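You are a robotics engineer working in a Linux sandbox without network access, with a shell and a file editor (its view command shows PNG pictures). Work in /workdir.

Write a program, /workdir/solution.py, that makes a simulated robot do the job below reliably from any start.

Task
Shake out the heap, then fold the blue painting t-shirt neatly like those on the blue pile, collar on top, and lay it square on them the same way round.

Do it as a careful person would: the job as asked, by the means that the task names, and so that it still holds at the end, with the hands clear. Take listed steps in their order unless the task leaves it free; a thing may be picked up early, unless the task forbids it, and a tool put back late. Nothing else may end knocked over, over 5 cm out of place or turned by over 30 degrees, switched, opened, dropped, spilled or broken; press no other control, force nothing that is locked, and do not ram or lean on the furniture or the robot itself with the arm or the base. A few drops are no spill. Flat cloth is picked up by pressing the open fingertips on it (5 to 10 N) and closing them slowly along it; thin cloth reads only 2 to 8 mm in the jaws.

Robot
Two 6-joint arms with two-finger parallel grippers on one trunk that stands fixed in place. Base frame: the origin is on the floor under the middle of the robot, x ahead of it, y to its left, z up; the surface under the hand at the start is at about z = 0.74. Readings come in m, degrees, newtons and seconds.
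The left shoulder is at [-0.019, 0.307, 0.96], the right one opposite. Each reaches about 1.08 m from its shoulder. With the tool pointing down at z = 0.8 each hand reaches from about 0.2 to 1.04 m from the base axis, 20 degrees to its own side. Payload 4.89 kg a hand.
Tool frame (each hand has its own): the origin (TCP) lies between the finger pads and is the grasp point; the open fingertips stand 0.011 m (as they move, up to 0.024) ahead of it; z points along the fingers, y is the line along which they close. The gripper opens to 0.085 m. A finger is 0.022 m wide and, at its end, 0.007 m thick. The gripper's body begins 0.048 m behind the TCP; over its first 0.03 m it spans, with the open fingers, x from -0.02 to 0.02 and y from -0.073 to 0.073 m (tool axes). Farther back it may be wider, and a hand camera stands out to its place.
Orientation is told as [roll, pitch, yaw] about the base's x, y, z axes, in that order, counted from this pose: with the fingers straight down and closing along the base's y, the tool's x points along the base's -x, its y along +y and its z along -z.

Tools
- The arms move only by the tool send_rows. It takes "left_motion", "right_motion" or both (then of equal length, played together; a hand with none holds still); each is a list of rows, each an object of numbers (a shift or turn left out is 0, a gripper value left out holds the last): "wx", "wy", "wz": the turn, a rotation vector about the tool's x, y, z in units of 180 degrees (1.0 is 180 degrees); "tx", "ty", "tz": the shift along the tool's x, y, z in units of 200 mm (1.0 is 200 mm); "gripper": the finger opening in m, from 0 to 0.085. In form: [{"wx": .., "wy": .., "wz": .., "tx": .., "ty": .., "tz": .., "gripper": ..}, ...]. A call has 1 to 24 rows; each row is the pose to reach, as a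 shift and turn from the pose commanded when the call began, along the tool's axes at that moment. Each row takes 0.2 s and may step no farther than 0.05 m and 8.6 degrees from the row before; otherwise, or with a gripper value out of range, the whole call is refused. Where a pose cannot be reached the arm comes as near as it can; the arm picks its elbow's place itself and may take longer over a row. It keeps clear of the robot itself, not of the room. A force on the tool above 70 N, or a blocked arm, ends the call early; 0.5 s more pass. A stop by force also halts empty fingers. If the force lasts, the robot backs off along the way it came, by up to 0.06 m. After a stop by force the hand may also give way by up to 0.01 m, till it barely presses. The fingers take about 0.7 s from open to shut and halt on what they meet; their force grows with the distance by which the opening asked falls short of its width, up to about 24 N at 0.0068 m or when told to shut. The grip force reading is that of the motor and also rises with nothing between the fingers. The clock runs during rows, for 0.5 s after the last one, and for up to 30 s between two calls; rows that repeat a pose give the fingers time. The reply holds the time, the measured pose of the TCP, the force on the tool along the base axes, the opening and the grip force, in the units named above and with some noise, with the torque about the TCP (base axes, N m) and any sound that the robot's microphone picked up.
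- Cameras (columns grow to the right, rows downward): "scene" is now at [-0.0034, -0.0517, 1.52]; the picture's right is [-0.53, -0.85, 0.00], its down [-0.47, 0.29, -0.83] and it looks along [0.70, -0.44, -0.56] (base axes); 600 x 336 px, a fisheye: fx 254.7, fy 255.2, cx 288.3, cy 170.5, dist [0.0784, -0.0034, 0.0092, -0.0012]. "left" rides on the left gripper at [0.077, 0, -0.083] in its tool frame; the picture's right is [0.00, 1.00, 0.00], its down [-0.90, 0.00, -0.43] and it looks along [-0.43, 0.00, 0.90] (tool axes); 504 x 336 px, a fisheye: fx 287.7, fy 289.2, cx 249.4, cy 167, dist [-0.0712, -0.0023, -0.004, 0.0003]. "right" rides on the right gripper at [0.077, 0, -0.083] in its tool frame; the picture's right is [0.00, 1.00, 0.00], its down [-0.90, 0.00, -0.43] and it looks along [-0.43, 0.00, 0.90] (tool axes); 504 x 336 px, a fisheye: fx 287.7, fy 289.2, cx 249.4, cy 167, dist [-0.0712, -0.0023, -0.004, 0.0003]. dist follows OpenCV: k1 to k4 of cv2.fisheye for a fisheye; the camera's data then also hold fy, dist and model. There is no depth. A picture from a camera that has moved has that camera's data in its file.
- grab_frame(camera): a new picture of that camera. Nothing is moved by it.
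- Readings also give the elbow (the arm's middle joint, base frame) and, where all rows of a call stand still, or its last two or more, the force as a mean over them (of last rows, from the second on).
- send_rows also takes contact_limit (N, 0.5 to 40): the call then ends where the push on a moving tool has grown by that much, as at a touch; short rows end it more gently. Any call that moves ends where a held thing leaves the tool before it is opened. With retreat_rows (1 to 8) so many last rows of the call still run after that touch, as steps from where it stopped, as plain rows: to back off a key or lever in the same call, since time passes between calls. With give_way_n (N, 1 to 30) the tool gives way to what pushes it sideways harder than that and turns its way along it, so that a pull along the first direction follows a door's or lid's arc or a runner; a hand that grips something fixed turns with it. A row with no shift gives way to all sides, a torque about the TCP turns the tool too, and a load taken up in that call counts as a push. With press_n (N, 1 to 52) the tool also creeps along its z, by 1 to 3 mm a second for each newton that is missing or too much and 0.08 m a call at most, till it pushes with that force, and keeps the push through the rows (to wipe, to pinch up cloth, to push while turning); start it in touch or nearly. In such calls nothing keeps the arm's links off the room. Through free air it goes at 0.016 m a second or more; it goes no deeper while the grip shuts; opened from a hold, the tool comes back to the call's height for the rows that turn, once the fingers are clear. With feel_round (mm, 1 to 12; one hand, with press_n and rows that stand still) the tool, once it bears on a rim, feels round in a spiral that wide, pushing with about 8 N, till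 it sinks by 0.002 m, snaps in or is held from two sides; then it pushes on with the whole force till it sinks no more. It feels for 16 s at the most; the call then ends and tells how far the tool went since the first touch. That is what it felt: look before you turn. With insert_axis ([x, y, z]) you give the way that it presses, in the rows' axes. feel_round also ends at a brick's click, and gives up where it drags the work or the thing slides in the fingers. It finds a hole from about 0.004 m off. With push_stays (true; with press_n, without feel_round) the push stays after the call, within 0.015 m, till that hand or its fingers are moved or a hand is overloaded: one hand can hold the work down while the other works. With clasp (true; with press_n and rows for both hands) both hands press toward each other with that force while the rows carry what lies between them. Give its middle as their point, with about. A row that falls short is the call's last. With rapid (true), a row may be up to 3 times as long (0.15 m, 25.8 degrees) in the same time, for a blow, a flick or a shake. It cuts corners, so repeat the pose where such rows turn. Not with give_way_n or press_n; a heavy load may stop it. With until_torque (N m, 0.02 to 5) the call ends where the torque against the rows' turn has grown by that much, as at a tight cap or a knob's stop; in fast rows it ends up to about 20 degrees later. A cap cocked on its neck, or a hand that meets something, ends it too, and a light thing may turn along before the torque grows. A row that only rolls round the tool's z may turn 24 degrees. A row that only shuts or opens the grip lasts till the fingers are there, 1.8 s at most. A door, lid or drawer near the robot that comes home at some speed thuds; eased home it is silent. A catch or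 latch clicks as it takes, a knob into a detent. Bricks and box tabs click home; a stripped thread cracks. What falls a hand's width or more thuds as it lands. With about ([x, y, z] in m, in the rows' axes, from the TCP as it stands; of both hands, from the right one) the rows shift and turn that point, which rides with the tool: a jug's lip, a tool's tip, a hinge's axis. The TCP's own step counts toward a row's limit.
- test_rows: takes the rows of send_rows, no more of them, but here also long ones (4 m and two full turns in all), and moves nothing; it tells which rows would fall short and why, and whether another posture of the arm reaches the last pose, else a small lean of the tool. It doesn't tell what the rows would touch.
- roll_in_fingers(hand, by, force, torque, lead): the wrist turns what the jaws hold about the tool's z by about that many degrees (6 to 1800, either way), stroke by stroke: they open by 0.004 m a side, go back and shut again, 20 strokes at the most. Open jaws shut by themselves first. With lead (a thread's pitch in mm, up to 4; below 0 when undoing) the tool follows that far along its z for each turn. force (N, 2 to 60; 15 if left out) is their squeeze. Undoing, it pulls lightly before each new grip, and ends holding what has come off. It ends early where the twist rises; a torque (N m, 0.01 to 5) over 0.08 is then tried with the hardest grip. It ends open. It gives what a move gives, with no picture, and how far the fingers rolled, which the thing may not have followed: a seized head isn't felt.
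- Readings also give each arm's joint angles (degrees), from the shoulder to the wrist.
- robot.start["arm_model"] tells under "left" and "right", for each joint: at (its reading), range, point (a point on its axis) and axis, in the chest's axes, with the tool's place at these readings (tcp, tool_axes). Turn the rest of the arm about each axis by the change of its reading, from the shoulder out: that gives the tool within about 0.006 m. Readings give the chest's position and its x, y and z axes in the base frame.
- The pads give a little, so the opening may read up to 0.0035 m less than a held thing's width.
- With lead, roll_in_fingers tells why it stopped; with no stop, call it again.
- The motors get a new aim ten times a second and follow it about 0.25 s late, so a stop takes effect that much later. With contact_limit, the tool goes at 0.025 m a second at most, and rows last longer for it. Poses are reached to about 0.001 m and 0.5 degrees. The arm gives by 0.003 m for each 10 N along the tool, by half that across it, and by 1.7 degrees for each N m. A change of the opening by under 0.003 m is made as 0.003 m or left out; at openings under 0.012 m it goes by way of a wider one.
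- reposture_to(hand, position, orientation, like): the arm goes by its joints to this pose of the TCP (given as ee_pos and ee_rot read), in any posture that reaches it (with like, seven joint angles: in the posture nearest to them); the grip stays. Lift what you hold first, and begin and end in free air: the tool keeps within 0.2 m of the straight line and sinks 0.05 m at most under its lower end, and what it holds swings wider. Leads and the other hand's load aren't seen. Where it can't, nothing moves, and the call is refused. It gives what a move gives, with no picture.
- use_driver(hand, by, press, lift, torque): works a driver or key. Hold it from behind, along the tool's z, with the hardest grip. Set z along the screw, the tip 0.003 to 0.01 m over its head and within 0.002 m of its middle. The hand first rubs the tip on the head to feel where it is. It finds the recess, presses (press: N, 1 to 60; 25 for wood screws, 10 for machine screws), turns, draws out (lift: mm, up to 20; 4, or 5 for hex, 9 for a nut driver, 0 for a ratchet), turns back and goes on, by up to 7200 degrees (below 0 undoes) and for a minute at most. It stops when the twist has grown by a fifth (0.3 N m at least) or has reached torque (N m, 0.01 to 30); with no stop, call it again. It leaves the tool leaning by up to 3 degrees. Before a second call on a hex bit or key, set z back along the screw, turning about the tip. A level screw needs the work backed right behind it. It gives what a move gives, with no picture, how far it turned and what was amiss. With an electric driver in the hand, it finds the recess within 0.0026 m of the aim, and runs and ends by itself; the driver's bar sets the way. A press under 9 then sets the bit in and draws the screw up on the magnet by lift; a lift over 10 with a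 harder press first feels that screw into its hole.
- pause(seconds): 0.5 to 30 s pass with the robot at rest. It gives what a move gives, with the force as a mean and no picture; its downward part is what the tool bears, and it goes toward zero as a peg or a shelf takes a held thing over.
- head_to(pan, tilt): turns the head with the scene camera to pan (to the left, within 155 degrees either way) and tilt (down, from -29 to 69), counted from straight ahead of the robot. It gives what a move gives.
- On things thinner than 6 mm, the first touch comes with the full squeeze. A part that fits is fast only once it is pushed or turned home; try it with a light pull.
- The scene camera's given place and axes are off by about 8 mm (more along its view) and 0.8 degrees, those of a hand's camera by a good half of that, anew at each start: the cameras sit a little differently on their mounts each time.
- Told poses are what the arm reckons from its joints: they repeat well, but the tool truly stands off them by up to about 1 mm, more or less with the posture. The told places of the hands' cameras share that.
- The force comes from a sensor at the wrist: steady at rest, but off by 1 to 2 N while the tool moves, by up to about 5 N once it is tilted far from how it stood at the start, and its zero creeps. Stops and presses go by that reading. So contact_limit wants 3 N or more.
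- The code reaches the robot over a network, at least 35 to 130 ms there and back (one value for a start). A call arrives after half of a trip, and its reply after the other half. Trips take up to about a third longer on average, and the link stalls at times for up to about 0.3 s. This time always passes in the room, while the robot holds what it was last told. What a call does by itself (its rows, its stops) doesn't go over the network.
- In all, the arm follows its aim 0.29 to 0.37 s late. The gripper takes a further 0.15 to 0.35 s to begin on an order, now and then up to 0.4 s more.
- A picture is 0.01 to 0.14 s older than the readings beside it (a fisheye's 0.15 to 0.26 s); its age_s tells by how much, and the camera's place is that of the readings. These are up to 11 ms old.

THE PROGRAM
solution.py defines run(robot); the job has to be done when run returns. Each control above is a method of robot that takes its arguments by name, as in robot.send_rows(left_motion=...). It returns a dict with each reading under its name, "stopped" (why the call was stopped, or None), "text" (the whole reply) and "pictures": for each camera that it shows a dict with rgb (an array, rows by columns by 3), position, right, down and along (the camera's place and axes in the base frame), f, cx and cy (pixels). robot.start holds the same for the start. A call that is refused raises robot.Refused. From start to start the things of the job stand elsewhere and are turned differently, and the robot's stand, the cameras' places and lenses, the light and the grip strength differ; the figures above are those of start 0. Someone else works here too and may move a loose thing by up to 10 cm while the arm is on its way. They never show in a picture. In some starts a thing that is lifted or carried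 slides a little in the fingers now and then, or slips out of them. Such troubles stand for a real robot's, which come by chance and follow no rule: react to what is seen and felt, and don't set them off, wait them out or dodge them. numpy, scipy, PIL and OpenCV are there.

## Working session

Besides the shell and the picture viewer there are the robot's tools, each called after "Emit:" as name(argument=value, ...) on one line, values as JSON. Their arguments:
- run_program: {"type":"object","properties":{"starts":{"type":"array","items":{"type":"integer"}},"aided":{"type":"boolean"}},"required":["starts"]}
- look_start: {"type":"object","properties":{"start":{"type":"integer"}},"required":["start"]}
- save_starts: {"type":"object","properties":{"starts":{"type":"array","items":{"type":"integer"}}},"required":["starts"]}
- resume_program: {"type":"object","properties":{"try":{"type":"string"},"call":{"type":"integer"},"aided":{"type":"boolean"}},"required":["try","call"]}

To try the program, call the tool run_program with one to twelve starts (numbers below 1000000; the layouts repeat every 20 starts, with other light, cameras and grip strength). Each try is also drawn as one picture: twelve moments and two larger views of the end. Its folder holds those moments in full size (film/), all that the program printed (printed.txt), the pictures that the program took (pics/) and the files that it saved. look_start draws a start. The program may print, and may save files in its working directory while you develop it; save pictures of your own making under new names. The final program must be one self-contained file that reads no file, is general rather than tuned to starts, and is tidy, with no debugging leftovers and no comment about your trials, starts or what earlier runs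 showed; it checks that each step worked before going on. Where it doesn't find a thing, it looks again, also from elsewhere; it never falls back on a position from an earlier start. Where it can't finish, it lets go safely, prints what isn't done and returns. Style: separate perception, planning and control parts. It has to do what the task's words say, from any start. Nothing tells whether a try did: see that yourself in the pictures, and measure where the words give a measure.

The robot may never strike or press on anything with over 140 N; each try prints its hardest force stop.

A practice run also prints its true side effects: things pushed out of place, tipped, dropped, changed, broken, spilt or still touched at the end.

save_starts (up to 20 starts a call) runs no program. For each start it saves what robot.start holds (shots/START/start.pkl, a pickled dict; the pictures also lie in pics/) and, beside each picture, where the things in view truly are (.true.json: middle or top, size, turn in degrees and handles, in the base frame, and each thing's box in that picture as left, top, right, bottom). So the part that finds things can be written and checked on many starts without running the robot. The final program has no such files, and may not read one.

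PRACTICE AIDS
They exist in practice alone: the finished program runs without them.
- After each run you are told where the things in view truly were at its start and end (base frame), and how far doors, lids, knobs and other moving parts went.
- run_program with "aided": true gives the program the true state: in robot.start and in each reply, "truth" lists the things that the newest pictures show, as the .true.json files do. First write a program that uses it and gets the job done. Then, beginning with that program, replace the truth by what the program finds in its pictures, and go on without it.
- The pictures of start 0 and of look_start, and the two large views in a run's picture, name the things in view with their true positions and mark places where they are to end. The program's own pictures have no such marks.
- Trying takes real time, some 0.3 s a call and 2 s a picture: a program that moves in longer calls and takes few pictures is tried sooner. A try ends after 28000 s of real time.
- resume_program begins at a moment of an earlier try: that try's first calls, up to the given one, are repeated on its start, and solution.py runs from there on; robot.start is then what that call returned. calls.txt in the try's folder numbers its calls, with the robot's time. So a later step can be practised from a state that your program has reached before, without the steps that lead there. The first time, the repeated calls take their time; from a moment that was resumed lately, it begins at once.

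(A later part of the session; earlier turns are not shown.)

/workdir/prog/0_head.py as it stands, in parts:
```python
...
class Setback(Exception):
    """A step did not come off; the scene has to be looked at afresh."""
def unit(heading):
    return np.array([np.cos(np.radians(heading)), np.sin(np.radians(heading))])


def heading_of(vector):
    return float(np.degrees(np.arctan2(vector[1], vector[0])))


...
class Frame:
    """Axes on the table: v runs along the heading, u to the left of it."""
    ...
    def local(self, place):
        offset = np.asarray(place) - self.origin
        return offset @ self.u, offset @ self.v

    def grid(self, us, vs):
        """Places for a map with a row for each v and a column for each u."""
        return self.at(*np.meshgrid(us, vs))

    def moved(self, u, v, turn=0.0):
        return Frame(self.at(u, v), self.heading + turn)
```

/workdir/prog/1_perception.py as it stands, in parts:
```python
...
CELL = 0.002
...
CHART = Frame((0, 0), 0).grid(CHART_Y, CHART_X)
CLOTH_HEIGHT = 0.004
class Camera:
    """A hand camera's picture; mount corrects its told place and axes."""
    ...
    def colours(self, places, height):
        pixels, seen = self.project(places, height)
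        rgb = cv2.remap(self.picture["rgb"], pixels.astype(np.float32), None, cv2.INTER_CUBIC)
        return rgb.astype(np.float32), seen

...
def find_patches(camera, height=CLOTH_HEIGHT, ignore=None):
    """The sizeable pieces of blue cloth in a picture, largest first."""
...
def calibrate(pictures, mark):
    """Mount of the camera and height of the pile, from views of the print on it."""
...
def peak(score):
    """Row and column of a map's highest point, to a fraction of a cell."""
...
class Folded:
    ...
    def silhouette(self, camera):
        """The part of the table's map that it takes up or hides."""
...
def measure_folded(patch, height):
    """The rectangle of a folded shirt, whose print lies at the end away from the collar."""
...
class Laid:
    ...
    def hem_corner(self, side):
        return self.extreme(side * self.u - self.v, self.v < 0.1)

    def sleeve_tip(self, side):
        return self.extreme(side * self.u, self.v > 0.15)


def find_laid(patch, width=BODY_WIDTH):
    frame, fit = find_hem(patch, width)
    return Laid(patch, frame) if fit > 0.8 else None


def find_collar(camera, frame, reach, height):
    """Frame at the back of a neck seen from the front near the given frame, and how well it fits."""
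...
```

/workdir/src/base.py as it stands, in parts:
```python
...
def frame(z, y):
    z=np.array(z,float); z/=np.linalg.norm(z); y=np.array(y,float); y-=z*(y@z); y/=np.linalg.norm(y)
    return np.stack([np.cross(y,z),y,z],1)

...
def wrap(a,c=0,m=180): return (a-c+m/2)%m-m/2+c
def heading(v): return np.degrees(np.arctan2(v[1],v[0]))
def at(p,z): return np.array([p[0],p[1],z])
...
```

```bash
cd /workdir/prog && cat >> 1_perception.py <<'E'
def follow_print(before, folded, after, near, height):
    """Where a folded shirt seen in one picture lies in a later one, judged by its print."""
    us, vs = np.arange(-0.07, 0.071, CELL), np.arange(-0.085, 0.001, CELL)
    pattern = before.colours(folded.frame.grid(us, vs), folded.height)[0]
    reach = 0.06
    span_u = np.arange(us[0] - reach, us[-1] + reach, CELL)
    span_v = np.arange(vs[0] - reach, vs[-1] + reach, CELL)
    best, best_frame = -1.0, None
    for turn in range(-20, 21, 2):
        turned = near.moved(0, 0, turn)
        score = cv2.matchTemplate(after.colours(turned.grid(span_u, span_v), height)[0], pattern, cv2.TM_CCOEFF_NORMED)
        if score.max() > best:
            row, column = peak(score) * CELL - reach
            best, best_frame = score.max(), turned.moved(column, row)
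    return best_frame if best > 0.5 else None


E
cat > 2_planning.py <<'E'
# ------------------------------------------------------------------ planning
#
# A spot is (x, y, height, yaw) of a hand's closed fingertips. A track is a list
# of (place, height, heading of the line along which the fingers close).

ARM_BASES = {"left": np.array([0.06, 0.42]), "right": np.array([0.06, -0.42])}
SIDES = {"left": 1, "right": -1}
SHOULDER_Z = 0.96
ARM_OFFSET = 0.134
WRIST_LINK = 0.1
TIP_TO_WRIST = 0.266
TCP_TO_TIP = 0.024
MAX_STRETCH = 0.8
MAX_ROLL = 168
MAX_LOW_LEAN = 30
SHELF_X, SHELF_Z = 0.76, 1.25
POINTING_DOWN = np.diag([-1.0, 1.0, -1.0])

# Where both hands reach what each step needs: the shirt's hem for the side
# folds and for the fold in half, and the ends of the strokes that lay it out.
SIDE_FOLD_FRAME = Frame((0.525, -0.32), -82)
HALF_FOLD_FRAME = Frame((0.76, -0.365), 205)
LAY_ENDS = {("short", "away"): Frame((0.66, -0.5), 5), ("short", "toward"): Frame((0.48, -0.57), 205),
            ("long", "away"): Frame((0.8, -0.46), 14), ("long", "toward"): Frame((0.37, -0.56), 195)}
DROPS = {"short": 0.3, "long": 0.44}

EDGE_BITE = 0.008
SIDE_FOLD_SLACK = 0.014
HALF_FOLD_SLACK = 0.012
HALF_FOLD_BITE = 0.038
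CARRY_BITE = 0.045
CORNER_INSET = 0.022


def outward(hand, place):
    """Heading of the plane in which the arm bends when its wrist is over a place."""
    offset = place[:2] - ARM_BASES[hand]
    skew = np.arcsin(ARM_OFFSET / max(np.linalg.norm(offset), 1.1 * ARM_OFFSET))
    return heading_of(offset) + SIDES[hand] * np.degrees(skew)


def needed_lean(hand, tip, direction):
    """The least lean toward a direction that lets the arm reach a point and keeps it off the shelf."""
    leans = np.arange(0.0, 61.0, 0.25)
    along = np.column_stack([np.outer(np.sin(np.radians(leans)), direction), -np.cos(np.radians(leans))])
    wrist = tip - TIP_TO_WRIST * along
    out = np.sqrt(np.maximum(np.sum((wrist[:, :2] - ARM_BASES[hand]) ** 2, 1) - ARM_OFFSET ** 2, 0))
    slant = np.arctan2(along[:, :2] @ unit(outward(hand, tip)), -along[:, 2])
    stretch = np.hypot(out - WRIST_LINK * np.cos(slant), wrist[:, 2] - SHOULDER_Z - WRIST_LINK * np.sin(slant))
    works = (stretch <= MAX_STRETCH) & ((wrist[:, 0] < SHELF_X) | (wrist[:, 2] < SHELF_Z))
    return leans[works.argmax()] if works.any() else np.inf


def in_reach(hand, place):
    return needed_lean(hand, np.append(place, TABLE_Z), unit(outward(hand, place))) <= MAX_LOW_LEAN - 3


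def tool_pose(hand, spot):
    """TCP and tool axes for a spot. Near the table the hand leans so that both fingertips stay level."""
    tip, height, yaw = np.append(spot[:2], TABLE_Z + spot[2]), spot[2], spot[3]
    out = outward(hand, tip)
    askew = wrap(yaw - out, 0, 180)
    level = np.interp(abs(askew), [50, 70], [1, 0]) * np.interp(height, [0.03, 0.12], [1, 0])
    for share in (level, level / 2, 0):
        direction = unit(out + share * askew)
        lean = needed_lean(hand, tip, direction)
        if lean <= MAX_LOW_LEAN:
            break
    if lean > np.interp(height, [0.03, 0.25], [MAX_LOW_LEAN + 3, 60]):
        raise Setback(f"the {hand} hand does not reach there")
    tilt = Rotation.from_rotvec(np.radians(lean) * np.array([direction[1], -direction[0], 0]))
    axes = (tilt * Rotation.from_euler("z", yaw, degrees=True)).as_matrix() @ POINTING_DOWN
    return tip - TCP_TO_TIP * axes[:, 2] + [0, 0, fingertip_dip(axes)], axes


def fingertip_dip(axes):
    """How far the lowest corner of leaning fingertips lies under their middle."""
    return 0.011 * abs(axes[2, 0]) + 0.007 * abs(axes[2, 1])


def orient(tracks):
    """Spots for tracks, each hand turned so that its wrist has room and its camera is out of the way."""
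    spots = {}
    for hand, track in tracks.items():
        others = [other for name, other in tracks.items() if name != hand]
        choices = []
        for offset in range(-810, 811, 180):
            option = [np.array([*place, height, closing + offset]) for place, height, closing in track]
            rolls = np.abs([spot[3] - outward(hand, spot) for spot in option])
            if rolls.max() < MAX_ROLL:
                choices.append((camera_cost(hand, option, others) + rolls.mean() / 1000, option))
        if not choices:
            raise Setback(f"the {hand} wrist cannot turn that far")
        spots[hand] = min(choices, key=lambda choice: choice[0])[1]
    return spots


def camera_cost(hand, spots, other_tracks):
    cost = 0.0
    for k, spot in enumerate(spots):
        position, axes = tool_pose(hand, spot)
        camera = position + axes @ [0.1, 0, -0.07]
        cost = max(cost, 20 * (TABLE_Z + 0.065 - camera[2]))
        for track in other_tracks:
            cost = max(cost, 20 * (0.2 - np.linalg.norm(camera[:2] - track[k][0])))
    return cost


def deal_out(places):
    """Which hand takes which of two places."""
    first, second = sorted(places, key=lambda place: -place @ unit(100))
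    return {"left": first, "right": second}


def far_ends(patch):
    """Grips just inside the two points of a heap's outline that lie farthest apart."""
    hull = cv2.convexHull(patch.outline.astype(np.float32))[:, 0]
    apart = np.linalg.norm(hull[:, None] - hull[None], axis=-1)
    return [inside(patch, hull[k]) for k in np.unravel_index(apart.argmax(), apart.shape)]


def inside(patch, corner, depth=0.018):
    """A place on the cloth a little in from a corner of its outline."""
    cloth = CHART[patch.mask]
    inward = cloth[np.linalg.norm(cloth - corner, axis=1) < 0.035].mean(0) - corner
    return corner + depth * inward / np.linalg.norm(inward)


@dataclass
class Hold:
    """Two hands holding the shirt up along a line, and the stroke that lays it down."""
    grips: dict
    drop: float
    end: Frame
    line: float

    def turn(self):
        return wrap(self.line - heading_of(self.grips["left"] - self.grips["right"]))

    def tracks(self, stations, span):
        """Tracks through (distance short of the end, height) with the hands a span apart."""
        return {hand: [(self.end.at(0, -back) + SIDES[hand] * span / 2 * unit(self.line), height, self.line + 90)
                       for back, height in stations] for hand in HANDS}

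    def hanging(self):
        return 0.95 * (self.drop - 0.04), self.drop + 0.06

    def stroke(self):
        back = self.hanging()[0]
        return [(back + 0.06, self.drop + 0.035), (back, self.drop - 0.04), (0.0, 0.018)]


def plan_hold(places, bulk, reach, flip=None):
    """A hold that lays the cloth down flipped over, the same face up, or (None) whichever is easier."""
    grips = deal_out(places)
    across = unit(heading_of(grips["left"] - grips["right"]) + 90)
    top_faces_robot = (bulk - grips["left"]) @ across > 0
    way = "away" if flip is None or top_faces_robot != flip else "toward"
    end = LAY_ENDS[reach, way]
    return Hold(grips, DROPS[reach], end, wrap(end.heading + 90, 90, 180))


def arc(start, end, closing, rise=0.9, landing=0.008, steps=8):
    """The track that folds a pinched edge over from start to end."""
    radius = np.linalg.norm(end - start) / 2
    return [(start + (end - start) * (1 - np.cos(angle)) / 2,
             rise * radius * np.sin(angle) + landing * angle / np.pi, closing)
            for angle in np.linspace(0, np.pi, steps + 1)]


def plan_collar_flip(shirt, collar):
    """The track that turns the top of the shirt, folded back on the body, out flat."""
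    start = collar.at(0, -0.007)
    end = shirt.frame.at(0, FULL_LENGTH + 0.02)
    radius = shirt.length - shirt.frame.local(start)[1]
    return {"right": [(start + (end - start) * share, rise * radius, shirt.frame.heading)
                      for share, rise in ((0, 0), (0.15, 0.45), (0.48, 0.85), (0.81, 0.55), (1, 0.09))]}


def plan_slide(frame, goal, half_width):
    """Tracks for two hands pressing on the shirt's leading corners to move it from one frame to another."""
    turn = wrap(goal.heading - frame.heading)
    lead = -np.sign(turn) or 1
    middle, goal_middle = frame.at(0, FULL_LENGTH / 2), goal.at(0, FULL_LENGTH / 2)
    frames = [Frame(middle + (goal_middle - middle) * share, frame.heading + turn * share).moved(0, -FULL_LENGTH / 2)
              for share in np.linspace(0, 1, max(2, round(abs(turn) / 6)) + 1)]
    for side in (lead, -lead):
        for v in (0.035, 0.08, 0.13):
            points = {"left": (side * half_width, v), "right": (-side * 0.9 * half_width, 0.345)}
            if all(in_reach(hand, step.at(*point)) for hand, point in points.items() for step in frames):
                return {hand: [(step.at(*point), 0.004, step.heading + 90) for step in frames]
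                        for hand, point in points.items()}
    raise Setback("the hem is out of the left hand's reach")


def plan_side_fold(shirt, side, crease):
    """Tracks that fold one side, hem corner and sleeve together, over at a distance from the middle."""
    corner, tip = shirt.hem_corner(side), shirt.sleeve_tip(side)
    points = {"left": corner + [-side * EDGE_BITE, 0.016], "right": tip + [-side * 1.5 * EDGE_BITE, 0]}
    return {hand: arc(shirt.frame.at(u, v), shirt.frame.at(side * (2 * crease + SIDE_FOLD_SLACK) - u, v),
                      shirt.frame.heading + 90, landing=0.008 if hand == "left" else 0.012)
            for hand, (u, v) in points.items()}


def plan_half_fold(strip, length):
    """Tracks that bring the shoulders over to the hem, leaving a package of that length."""
    grip = strip.length - HALF_FOLD_BITE
    landing = 2 * length - grip + HALF_FOLD_SLACK
    reach = strip.width / 2 - CORNER_INSET
    return {hand: arc(strip.frame.at(-side * reach, grip), strip.frame.at(-side * reach, landing),
                      strip.frame.heading, landing=0.015, steps=10) for hand, side in SIDES.items()}


def plan_carry(package, floor, pile):
    """Tracks that lift a package off a floor by its open end and lay it on the pile, fold first."""
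    hang = package.length - CARRY_BITE
    source = package.frame.moved(0, -package.length / 2)
    target = pile.frame.moved(0, -package.length / 2)
    target = Frame(target.origin, wrap(target.heading, source.heading))
    clear = pile.height + hang + 0.04
    stations = [(source, hang, floor + 0.008), (source, 0.72 * hang, floor + 0.62 * hang), (source, 0.1 * hang, clear),
                (target, 0.0, clear), (target, 0.06 * hang, pile.height + 0.97 * hang),
                (target, 0.4 * hang, pile.height + 0.82 * hang), (target, 0.77 * hang, pile.height + 0.47 * hang),
                (target, hang, pile.height + 0.014)]
    reach = package.width / 2 - CORNER_INSET
    return {hand: [(frame.at(side * reach, v), height, frame.heading) for frame, v, height in stations]
            for hand, side in SIDES.items()}


E
cat > 3_control.py <<'E'
# ------------------------------------------------------------------- control

OPEN = 0.085
PARKED = np.array([0.36, 0.24, 0.33, 0.0])
PINCH_FORCE = 6
SLIDE_FORCE = 5
EMPTY_GAP = 0.0007


class Hands:
    """Moves the two hands from spot to spot and works their fingers."""

    def __init__(self, robot):
        self.robot = robot
        self.reading = robot.start
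        self.holding = set()

    def pose(self, hand):
        turn = Rotation.from_euler("xyz", self.reading[f"{hand}_ee_rot"], degrees=True)
        return np.array(self.reading[f"{hand}_ee_pos"]), turn.as_matrix() @ POINTING_DOWN

    def spot(self, hand):
        position, axes = self.pose(hand)
        tip = position + TCP_TO_TIP * axes[:, 2]
        upright = Rotation.align_vectors([[0, 0, -1]], [axes[:, 2]])[0].apply(axes[:, 1])
        yaw = wrap(heading_of(upright) - 90, outward(hand, tip))
        return np.array([tip[0], tip[1], tip[2] - TABLE_Z - fingertip_dip(axes), yaw])

    def gap(self, hand):
        return self.reading[f"{hand}_finger_gap"]

    def send(self, rows, **options):
        self.reading = self.robot.send_rows(**{f"{hand}_motion": motion for hand, motion in rows.items()}, **options)
        if self.reading["stopped"]:
            raise Setback(self.reading["stopped"])
        if any("out of reach" in name for name in self.reading):
            raise Setback("a hand fell short of its aim")
        if any(self.gap(hand) < EMPTY_GAP for hand in self.holding):
            raise Setback("the cloth is not in the fingers")

    def row(self, hand, pose):
        position, axes = self.pose(hand)
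        shift = axes.T @ (pose[0] - position) / 0.2
        turn = Rotation.from_matrix(axes.T @ pose[1]).as_rotvec() / np.pi
        return dict(zip(("tx", "ty", "tz", "wx", "wy", "wz"), map(float, [*shift, *turn])))

    def go(self, spots, gap=None, rest=0, rapid=False, **options):
        """Takes the hands through their spots in step, and keeps them at the last for some rows."""
        step, turn = (0.12, 22) if rapid else (0.043, 7.8)
        last = {hand: self.spot(hand) for hand in spots}
        poses = {hand: [self.pose(hand)] for hand in spots}
        for stop in zip(*spots.values()):
            stop = dict(zip(spots, stop))
            for count in range(1, 60):
                leg = {hand: [tool_pose(hand, spot) for spot in np.linspace(last[hand], stop[hand], count + 1)[1:]]
                       for hand in spots}
                if all(small_steps([poses[hand][-1], *leg[hand]], step, turn) for hand in spots):
                    break
            poses, last = {hand: poses[hand] + leg[hand] for hand in spots}, stop
        poses = {hand: way[1:] + way[-1:] * rest for hand, way in poses.items()}
        fingers = {} if gap is None else {"gripper": gap}
        for first in range(0, len(next(iter(poses.values()))), 24):
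            self.send({hand: [{**self.row(hand, pose), **fingers} for pose in way[first:first + 24]]
                       for hand, way in poses.items()}, rapid=rapid, **options)

    def travel(self, spots, gap=None, rest=0):
        self.go({hand: [spot] for hand, spot in spots.items()}, gap, rest, rapid=True)

    def raise_by(self, hands, height):
        self.go({hand: [self.spot(hand) + [0, 0, height, 0]] for hand in hands})

    def touch_down(self, spots, gap, clearance=0.06):
        self.travel({hand: spot + [0, 0, clearance, 0] for hand, spot in spots.items()}, gap)
        self.go({hand: [spot + [0, 0, 0.012, 0], spot] for hand, spot in spots.items()})

    def pinch(self, spots, width, clearance=0.06, force=PINCH_FORCE):
        """Presses the open fingertips on the cloth and closes them along it."""
        self.touch_down(spots, width, clearance)
        self.holding |= set(spots)
        rows = [{"gripper": width}] * 2 + [{"gripper": 0.0}]
        self.send({hand: rows for hand in spots}, **({"press_n": force} if force else {}))

    def release(self, width=0.035):
        hands, self.holding = self.holding, set()
        if hands:
            self.send({hand: [{"gripper": width}] for hand in hands})
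            self.raise_by(hands, 0.05)

    def pull(self, line):
        """How hard the right hand is drawn along a heading."""
        return np.array(self.reading["right_mean force"][:2]) @ unit(line)

    def shake(self):
        spots = {hand: self.spot(hand) for hand in self.holding}
        self.go({hand: [spot + [0, 0, 0.07, 0], spot] * 3 for hand, spot in spots.items()}, rest=3, rapid=True)


def small_steps(poses, step, turn):
    return all(np.linalg.norm(after[0] - before[0]) <= step
               and np.trace(before[1].T @ after[1]) >= 1 + 2 * np.cos(np.radians(turn))
               for before, after in zip(poses, poses[1:]))


class Eyes:
    """Looks at the table with the right hand's camera."""

    def __init__(self, robot, hands):
        self.robot, self.hands = robot, hands
        self.mount = np.zeros(6)
        self.pile = None
        self.shirt_place = None

    def picture(self, place, height, ahead=0.08, aside=0.0, yaw=0.0):
        """A picture with a place that far ahead of the fingertips and to their left."""
        spot = np.array([*Frame(place, yaw).at(-aside, -ahead), height, yaw])
        self.hands.travel({"left": PARKED, "right": spot}, OPEN, rest=2)
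        return self.robot.grab_frame(camera="right")["pictures"]["right"]

    def camera(self, *view, **options):
        return Camera(self.picture(*view, **options), self.mount)

    def survey(self):
        """Finds the pile and the heap, and corrects the camera's mount with views of the pile's print."""
        for place in ((0.53, -0.25), (0.66, -0.1), (0.66, -0.45), (0.5, 0.0)):
            patches = find_patches(self.camera(place, 0.46), 0.02)
            printed = max(patches, key=lambda patch: patch.printed.sum(), default=None)
            if printed is None or printed.printed.sum() < 100:
                continue
            mark = CHART[printed.printed].mean(0)
            views = ((0.24, 0.0, 0.0, 0), (0.44, 0.18, 0.15, 0), (0.44, 0.04, -0.2, 0),
                     (0.28, 0.06, 0.0, 65), (0.2, 0.08, 0.06, -55))
            fit = calibrate([self.picture(mark, *view) for view in views], mark)
            if fit is not None:
                self.mount, height = fit
                others = [patch.centre for patch in patches if patch is not printed]
                self.shirt_place = others[0] if others else np.array([0.6, -0.5])
                self.find_pile(printed.centre, height)
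                return
        raise Setback("the pile of folded shirts is not to be seen")

    def find_pile(self, place, height):
        for look_height in (0.24, 0.32, 0.42):
            patches = find_patches(self.camera(place, look_height, 0.03), height)
            if patches:
                patch = min(patches, key=lambda patch: np.linalg.norm(patch.centre - place))
                pile, place = measure_folded(patch, height), patch.centre
                if patch.whole and pile is not None and pile.fill > 0.85:
                    self.pile = pile
                    return
        raise Setback("the pile of folded shirts is not to be seen")

    def shirt(self, place=None, look_height=0.46, ahead=0.11, height=CLOTH_HEIGHT):
        """The shirt that is being folded, looked for near a place and then all over the table."""
        place = self.shirt_place if place is None else place
        search = [np.array([0.62, y]) for y in (-0.45, -0.1, -0.7)]
        patch = None
        for _ in range(6):
            camera = self.camera(np.clip(place, [0.46, -0.8], [0.75, 0.0]), look_height, ahead)
            patches = find_patches(camera, height, self.pile.silhouette(camera))
            look_height, ahead = 0.52, 0.11
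            if patches:
                patch, place = patches[0], patches[0].centre
                if patch.whole:
                    break
            elif search:
                place = search.pop(0)
        if patch is None:
            raise Setback("the shirt is not to be seen")
        self.shirt_place = patch.centre
        return patch


E
cat > 4_job.py <<'E'
# ------------------------------------------------------------------- the job

TAUT = 0.8
MAX_SPAN = 0.5
THIN_GRIP = 0.003
PACKAGE_HEIGHT = 0.02
ROUNDS = 14


class Job:
    def __init__(self, robot):
        self.hands = Hands(robot)
        self.eyes = Eyes(robot, self.hands)
        self.collar_tries = 0

    def do(self):
        self.eyes.survey()
        for _ in range(ROUNDS):
            try:
                shirt = self.flatten()
                if shirt is not None:
                    self.stack(*self.fold_in_half(self.fold_sides(shirt)))
                    return
            except Setback as setback:
                print("Looking again:", setback)
                self.put_down()
        raise Setback("the shirt is not folded and stacked")

    def flatten(self):
        """Returns the shirt if it lies open and face down; else takes one step toward that."""
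        patch = self.eyes.shirt()
        shirt = find_laid(patch)
        if shirt is None:
            self.shake_out(plan_hold(far_ends(patch), patch.centre, "short"), stretch=True)
            return None
        tips = [shirt.sleeve_tip(side) for side in (1, -1)]
        sleeves_out = all(abs(u) > BODY_WIDTH / 2 + 0.02 for u, _ in tips)
        lies_open = shirt.length > FULL_LENGTH - 0.035
        if lies_open and not shirt.face_up:
            return shirt
        if shirt.face_up and sleeves_out:
            places = [inside(patch, shirt.frame.at(*tip), 0.014) for tip in tips]
            self.shake_out(plan_hold(places, shirt.frame.origin, "short", flip=True), stretch=True)
        elif not shirt.face_up and self.collar_tries < 3:
            self.turn_collar_out(shirt)
        else:
            places = [inside(patch, shirt.frame.at(*shirt.hem_corner(side))) for side in (1, -1)]
            self.shake_out(plan_hold(places, shirt.frame.at(0, 0.2), "long", flip=shirt.face_up), stretch=False)
        return None

    def shake_out(self, hold, stretch):
        """Lifts the shirt with both hands, draws it taut, shakes it and lays it out on the table."""
        hands = self.hands
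        span = np.linalg.norm(hold.grips["left"] - hold.grips["right"])
        closing = hold.line + 90 - hold.turn()

        def spots(stations, span):
            tracks = hold.tracks(stations, span)
            return orient({hand: [(grip, 0.002, closing), (grip, 0.15, closing), *tracks[hand]]
                           for hand, grip in hold.grips.items()})

        lift = spots([hold.hanging()], span)
        yaws = {hand: way[-1][3] for hand, way in lift.items()}

        def aloft(stations, span):
            return {hand: [np.array([*place, height, yaws[hand]]) for place, height, _ in track]
                    for hand, track in hold.tracks(stations, span).items()}

        hands.pinch({hand: way[0] for hand, way in lift.items()}, 0.03, clearance=0.13)
        hands.go({hand: way[1:] for hand, way in lift.items()}, rest=3)
        slack = hands.pull(hold.line)
        while stretch and span < MAX_SPAN and hands.pull(hold.line) - slack < TAUT:
            span += 0.03 if span < 0.37 else 0.012
            hands.go(aloft([hold.hanging()], span), rest=3)
            note("span", span, hands.pull(hold.line) - slack)
        hands.shake()
        hands.go(aloft(hold.stroke(), span))
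        hands.release()
        self.eyes.shirt_place = hold.end.at(0, -hold.drop / 2)
        self.collar_tries = 0

    def turn_collar_out(self, shirt):
        """Takes the collar alone, without pressing, off the body that it lies on and turns it out."""
        self.collar_tries += 1
        expected = shirt.frame.moved(0, 2 * shirt.edges.middle(shirt.edges.far, 0.04) - FULL_LENGTH + 0.02, 180)
        collar, fit = find_collar(self.eyes.camera(expected.origin, 0.17, 0.0), expected, 0.04, 0.007)
        note("collar", fit, collar.origin, shirt.frame.local(collar.origin), shirt.frame.local(expected.origin))
        way = orient(plan_collar_flip(shirt, collar if fit > 0.3 else expected))["right"]
        height = 0.0035
        for _ in range(3):
            try:
                self.hands.pinch({"right": way[0] + [0, 0, height, 0]}, 0.028, clearance=0.04, force=None)
            except Setback:
                height -= 0.001
            else:
                if self.hands.gap("right") < THIN_GRIP:
                    self.hands.go({"right": way[1:]})
                    self.hands.release()
                    self.eyes.shirt_place = shirt.frame.at(0, FULL_LENGTH / 2 + 0.03)
                    return
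                height += 0.0015
            self.hands.release()

    def slide(self, shirt, goal):
        """Moves the shirt as it lies, under the fingertips of both hands, till its hem is at a frame."""
        spots = orient(plan_slide(shirt.frame, goal, shirt.width / 2 - 0.035))
        self.hands.touch_down({hand: way[0] for hand, way in spots.items()}, 0.012)
        self.hands.go({hand: way[:1] * 2 + way for hand, way in spots.items()}, press_n=SLIDE_FORCE)
        self.hands.raise_by(HANDS, 0.05)
        return self.look_at_laid(goal, shirt.width)

    def look_at_laid(self, frame, width):
        shirt = find_laid(self.eyes.shirt(frame.at(0, FULL_LENGTH / 2)), width)
        if shirt is None or shirt.face_up or shirt.length < FULL_LENGTH - 0.035:
            raise Setback("the shirt no longer lies flat")
        note("laid", shirt.frame.origin, shirt.frame.heading, shirt.width, shirt.length)
        return shirt

    def fold(self, tracks, width):
        spots = orient(tracks)
        self.hands.pinch({hand: way[0] + [0, 0, 0.003, 0] for hand, way in spots.items()}, width)
        self.hands.go({hand: way[1:] for hand, way in spots.items()})
        self.hands.release()

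    def fold_sides(self, shirt):
        """Folds both sides and their sleeves onto the back, to the width of the pile."""
        width = self.eyes.pile.width
        shirt = self.slide(shirt, SIDE_FOLD_FRAME)
        body = shirt.width
        self.fold(plan_side_fold(shirt, -1, width / 2), 0.03)
        shirt = self.look_at_laid(shirt.frame, (body + width) / 2)
        middle = shirt.width / 2 - body / 2
        crease = np.clip(width - shirt.width / 2, middle + width / 2 - 0.008, middle + width / 2 + 0.008)
        self.fold(plan_side_fold(shirt, 1, crease), 0.03)
        return self.look_at_laid(shirt.frame, width)

    def fold_in_half(self, strip):
        """Folds the shoulders down onto the hem; returns the package and the camera that saw it."""
        strip = self.slide(strip, HALF_FOLD_FRAME)
        length = min(self.eyes.pile.length, strip.length / 2 + 0.008)
        self.fold(plan_half_fold(strip, length), 0.035)
        patch = self.eyes.shirt(strip.frame.at(0, length / 2), 0.26, 0.02, PACKAGE_HEIGHT)
        package = measure_folded(patch, PACKAGE_HEIGHT)
        if package is None:
            raise Setback("the fold in half did not bring the front on top")
        note("package", package.frame.origin, package.frame.heading, package.width, package.length, package.fill)
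        return package, patch.camera

    def stack(self, package, seen_by):
        """Carries the package by its open end onto the pile."""
        self.eyes.find_pile(self.eyes.pile.frame.origin, self.eyes.pile.height)
        pile = self.eyes.pile
        note("pile", pile.frame.origin, pile.frame.heading, pile.width, pile.length, pile.height, self.eyes.mount)
        spots = orient(plan_carry(package, 0.0, pile))
        self.hands.pinch({hand: way[0] for hand, way in spots.items()}, 0.035)
        self.hands.go({hand: way[1:] for hand, way in spots.items()})
        self.lay_off(pile)
        camera = self.eyes.camera(pile.frame.origin, 0.28, 0.03)
        placed = follow_print(seen_by, package, camera, pile.frame, pile.height + PACKAGE_HEIGHT)
        note("placed", placed and (pile.frame.local(placed.origin), placed.heading - pile.frame.heading))

    def lay_off(self, pile):
        self.hands.release()

    def put_down(self):
        """Lays down whatever the hands still hold, clear of the pile, and lets go."""
        hands = self.hands
        holders = [hand for hand in hands.holding if hands.gap(hand) >= EMPTY_GAP]
        hands.holding = set(holders)
        if len(holders) == 1 and hands.spot(holders[0])[2] > 0.1:
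            hand, = holders
            if hand == "right":
                hands.travel({"left": PARKED}, OPEN)
            else:
                hands.travel({"right": np.array([0.45, -0.75, 0.35, 0.0])}, OPEN)
            track = [(hands.spot(hand)[:2], 0.5), ((0.42, -0.42), 0.5), ((0.66, -0.36), 0.03)]
            hands.go({hand: [np.array([*place, height, hands.spot(hand)[3]]) for place, height in track]})
        hands.holding = set(HANDS)
        hands.release()


def run(robot):
    job = Job(robot)
    try:
        job.do()
    except (Setback, robot.Refused) as trouble:
        job.put_down()
        print("Not done:", trouble)
E
cat > dev.py <<'E'


# ---- development harness
import time as _time, pickle as _pickle
_T0 = _time.time()
def _fmt(a):
    if isinstance(a, (float, np.floating)): return f"{a:.4f}"
    if isinstance(a, (tuple, list, np.ndarray)): return "[" + " ".join(_fmt(x) for x in a) + "]"
    return str(a)
def _log(*a):
    with open("log.txt", "a") as f: f.write(" ".join(_fmt(x) for x in a) + "\n")
def note(*a): _log("#", *a)
def print(*a): _log("# PRINT", *a)
STARTS=@STARTS@
class _Proxy:
    def __init__(s, r): s.r = r; s.start = r.start; s.Refused = r.Refused; s.n = 0; s.calls = 0
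    def _truth(s, rep):
        if "truth" in rep:
            T = rep["truth"]; T = T["things"] if isinstance(T, dict) else T
            for t in T:
                if "painting" in t["name"]: _log("   truth", t["own_corners"], "neck", t["neck"], "open", t["lies_open"], "top", t["top_z"], "c", t["centre"])
    def send_rows(s, **k):
        s.calls += 1
        rep = s.r.send_rows(**k)
        n = len(k.get("left_motion") or k.get("right_motion"))
        import sys; f = sys._getframe(1); names = []
        while f and f.f_code.co_name != "do": names.append(f.f_code.co_name); f = f.f_back
        _log(f"[{rep['time_s']:.1f}s/{_time.time()-_T0:.0f}] c{s.calls}", "/".join(names[::-1][:-1][:5]), n, "stop:", rep["stopped"], *[f"{h[0]}: {rep[h+'_ee_pos']} {rep[h+'_ee_rot']} F{rep[h+'_wrist_force']} g{rep[h+'_finger_gap']} {rep[h+'_gripper_force']}" for h in HANDS if h + "_motion" in k])
        ex = {a: v for a, v in rep.items() if not (a in ("stopped", "text", "pictures", "truth", "time_s", "chest position", "chest axes", "head pan, tilt") or "joints allow" in a or a.split("_", 1)[-1] in ("ee_pos", "ee_rot", "wrist_force", "moment", "finger_gap", "gripper_force", "elbow", "joint angles", "mean force"))}
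        if ex: _log("   EXTRA", ex)
        if "release" in names and "raise_by" in names: s._truth(rep)
        return rep
    def grab_frame(s, **k):
        s.calls += 1
        rep = s.r.grab_frame(**k); s.n += 1
        _pickle.dump(rep, open(f"snap_{s.n:02d}.pkl", "wb")); _log(f"   snap {s.n} c{s.calls}"); s._truth(rep)
        return rep
    def __getattr__(s, a): return getattr(s.r, a)
_run = run
def run(robot):
    k = int(np.argmin(np.linalg.norm(np.array(STARTS) - robot.start["right_ee_pos"], axis=1)))
    note("layout", k)
    variant(k)
    _run(_Proxy(robot))
E
cd /workdir && python - <<'E'
import re
s=open('src/base.py').read(); st=re.search(r'STARTS=(.*)',s)[1]
d=open('prog/dev.py').read().replace('@STARTS@',st); open('prog/dev.py','w').write(d)
E
cat > build.sh <<'E'
#!/bin/sh
cd /workdir
if [ "$1" = final ]; then cat prog/[0-4]_*.py > solution.py; else cat prog/[0-4]_*.py prog/dev.py prog/variant.py > solution.py; fi
python -m py_compile solution.py && wc -l solution.py
E
chmod +x build.sh; cat > prog/variant.py <<'E'
def variant(k):
    pass
E
./build.sh
```

```text
997 solution.py
```

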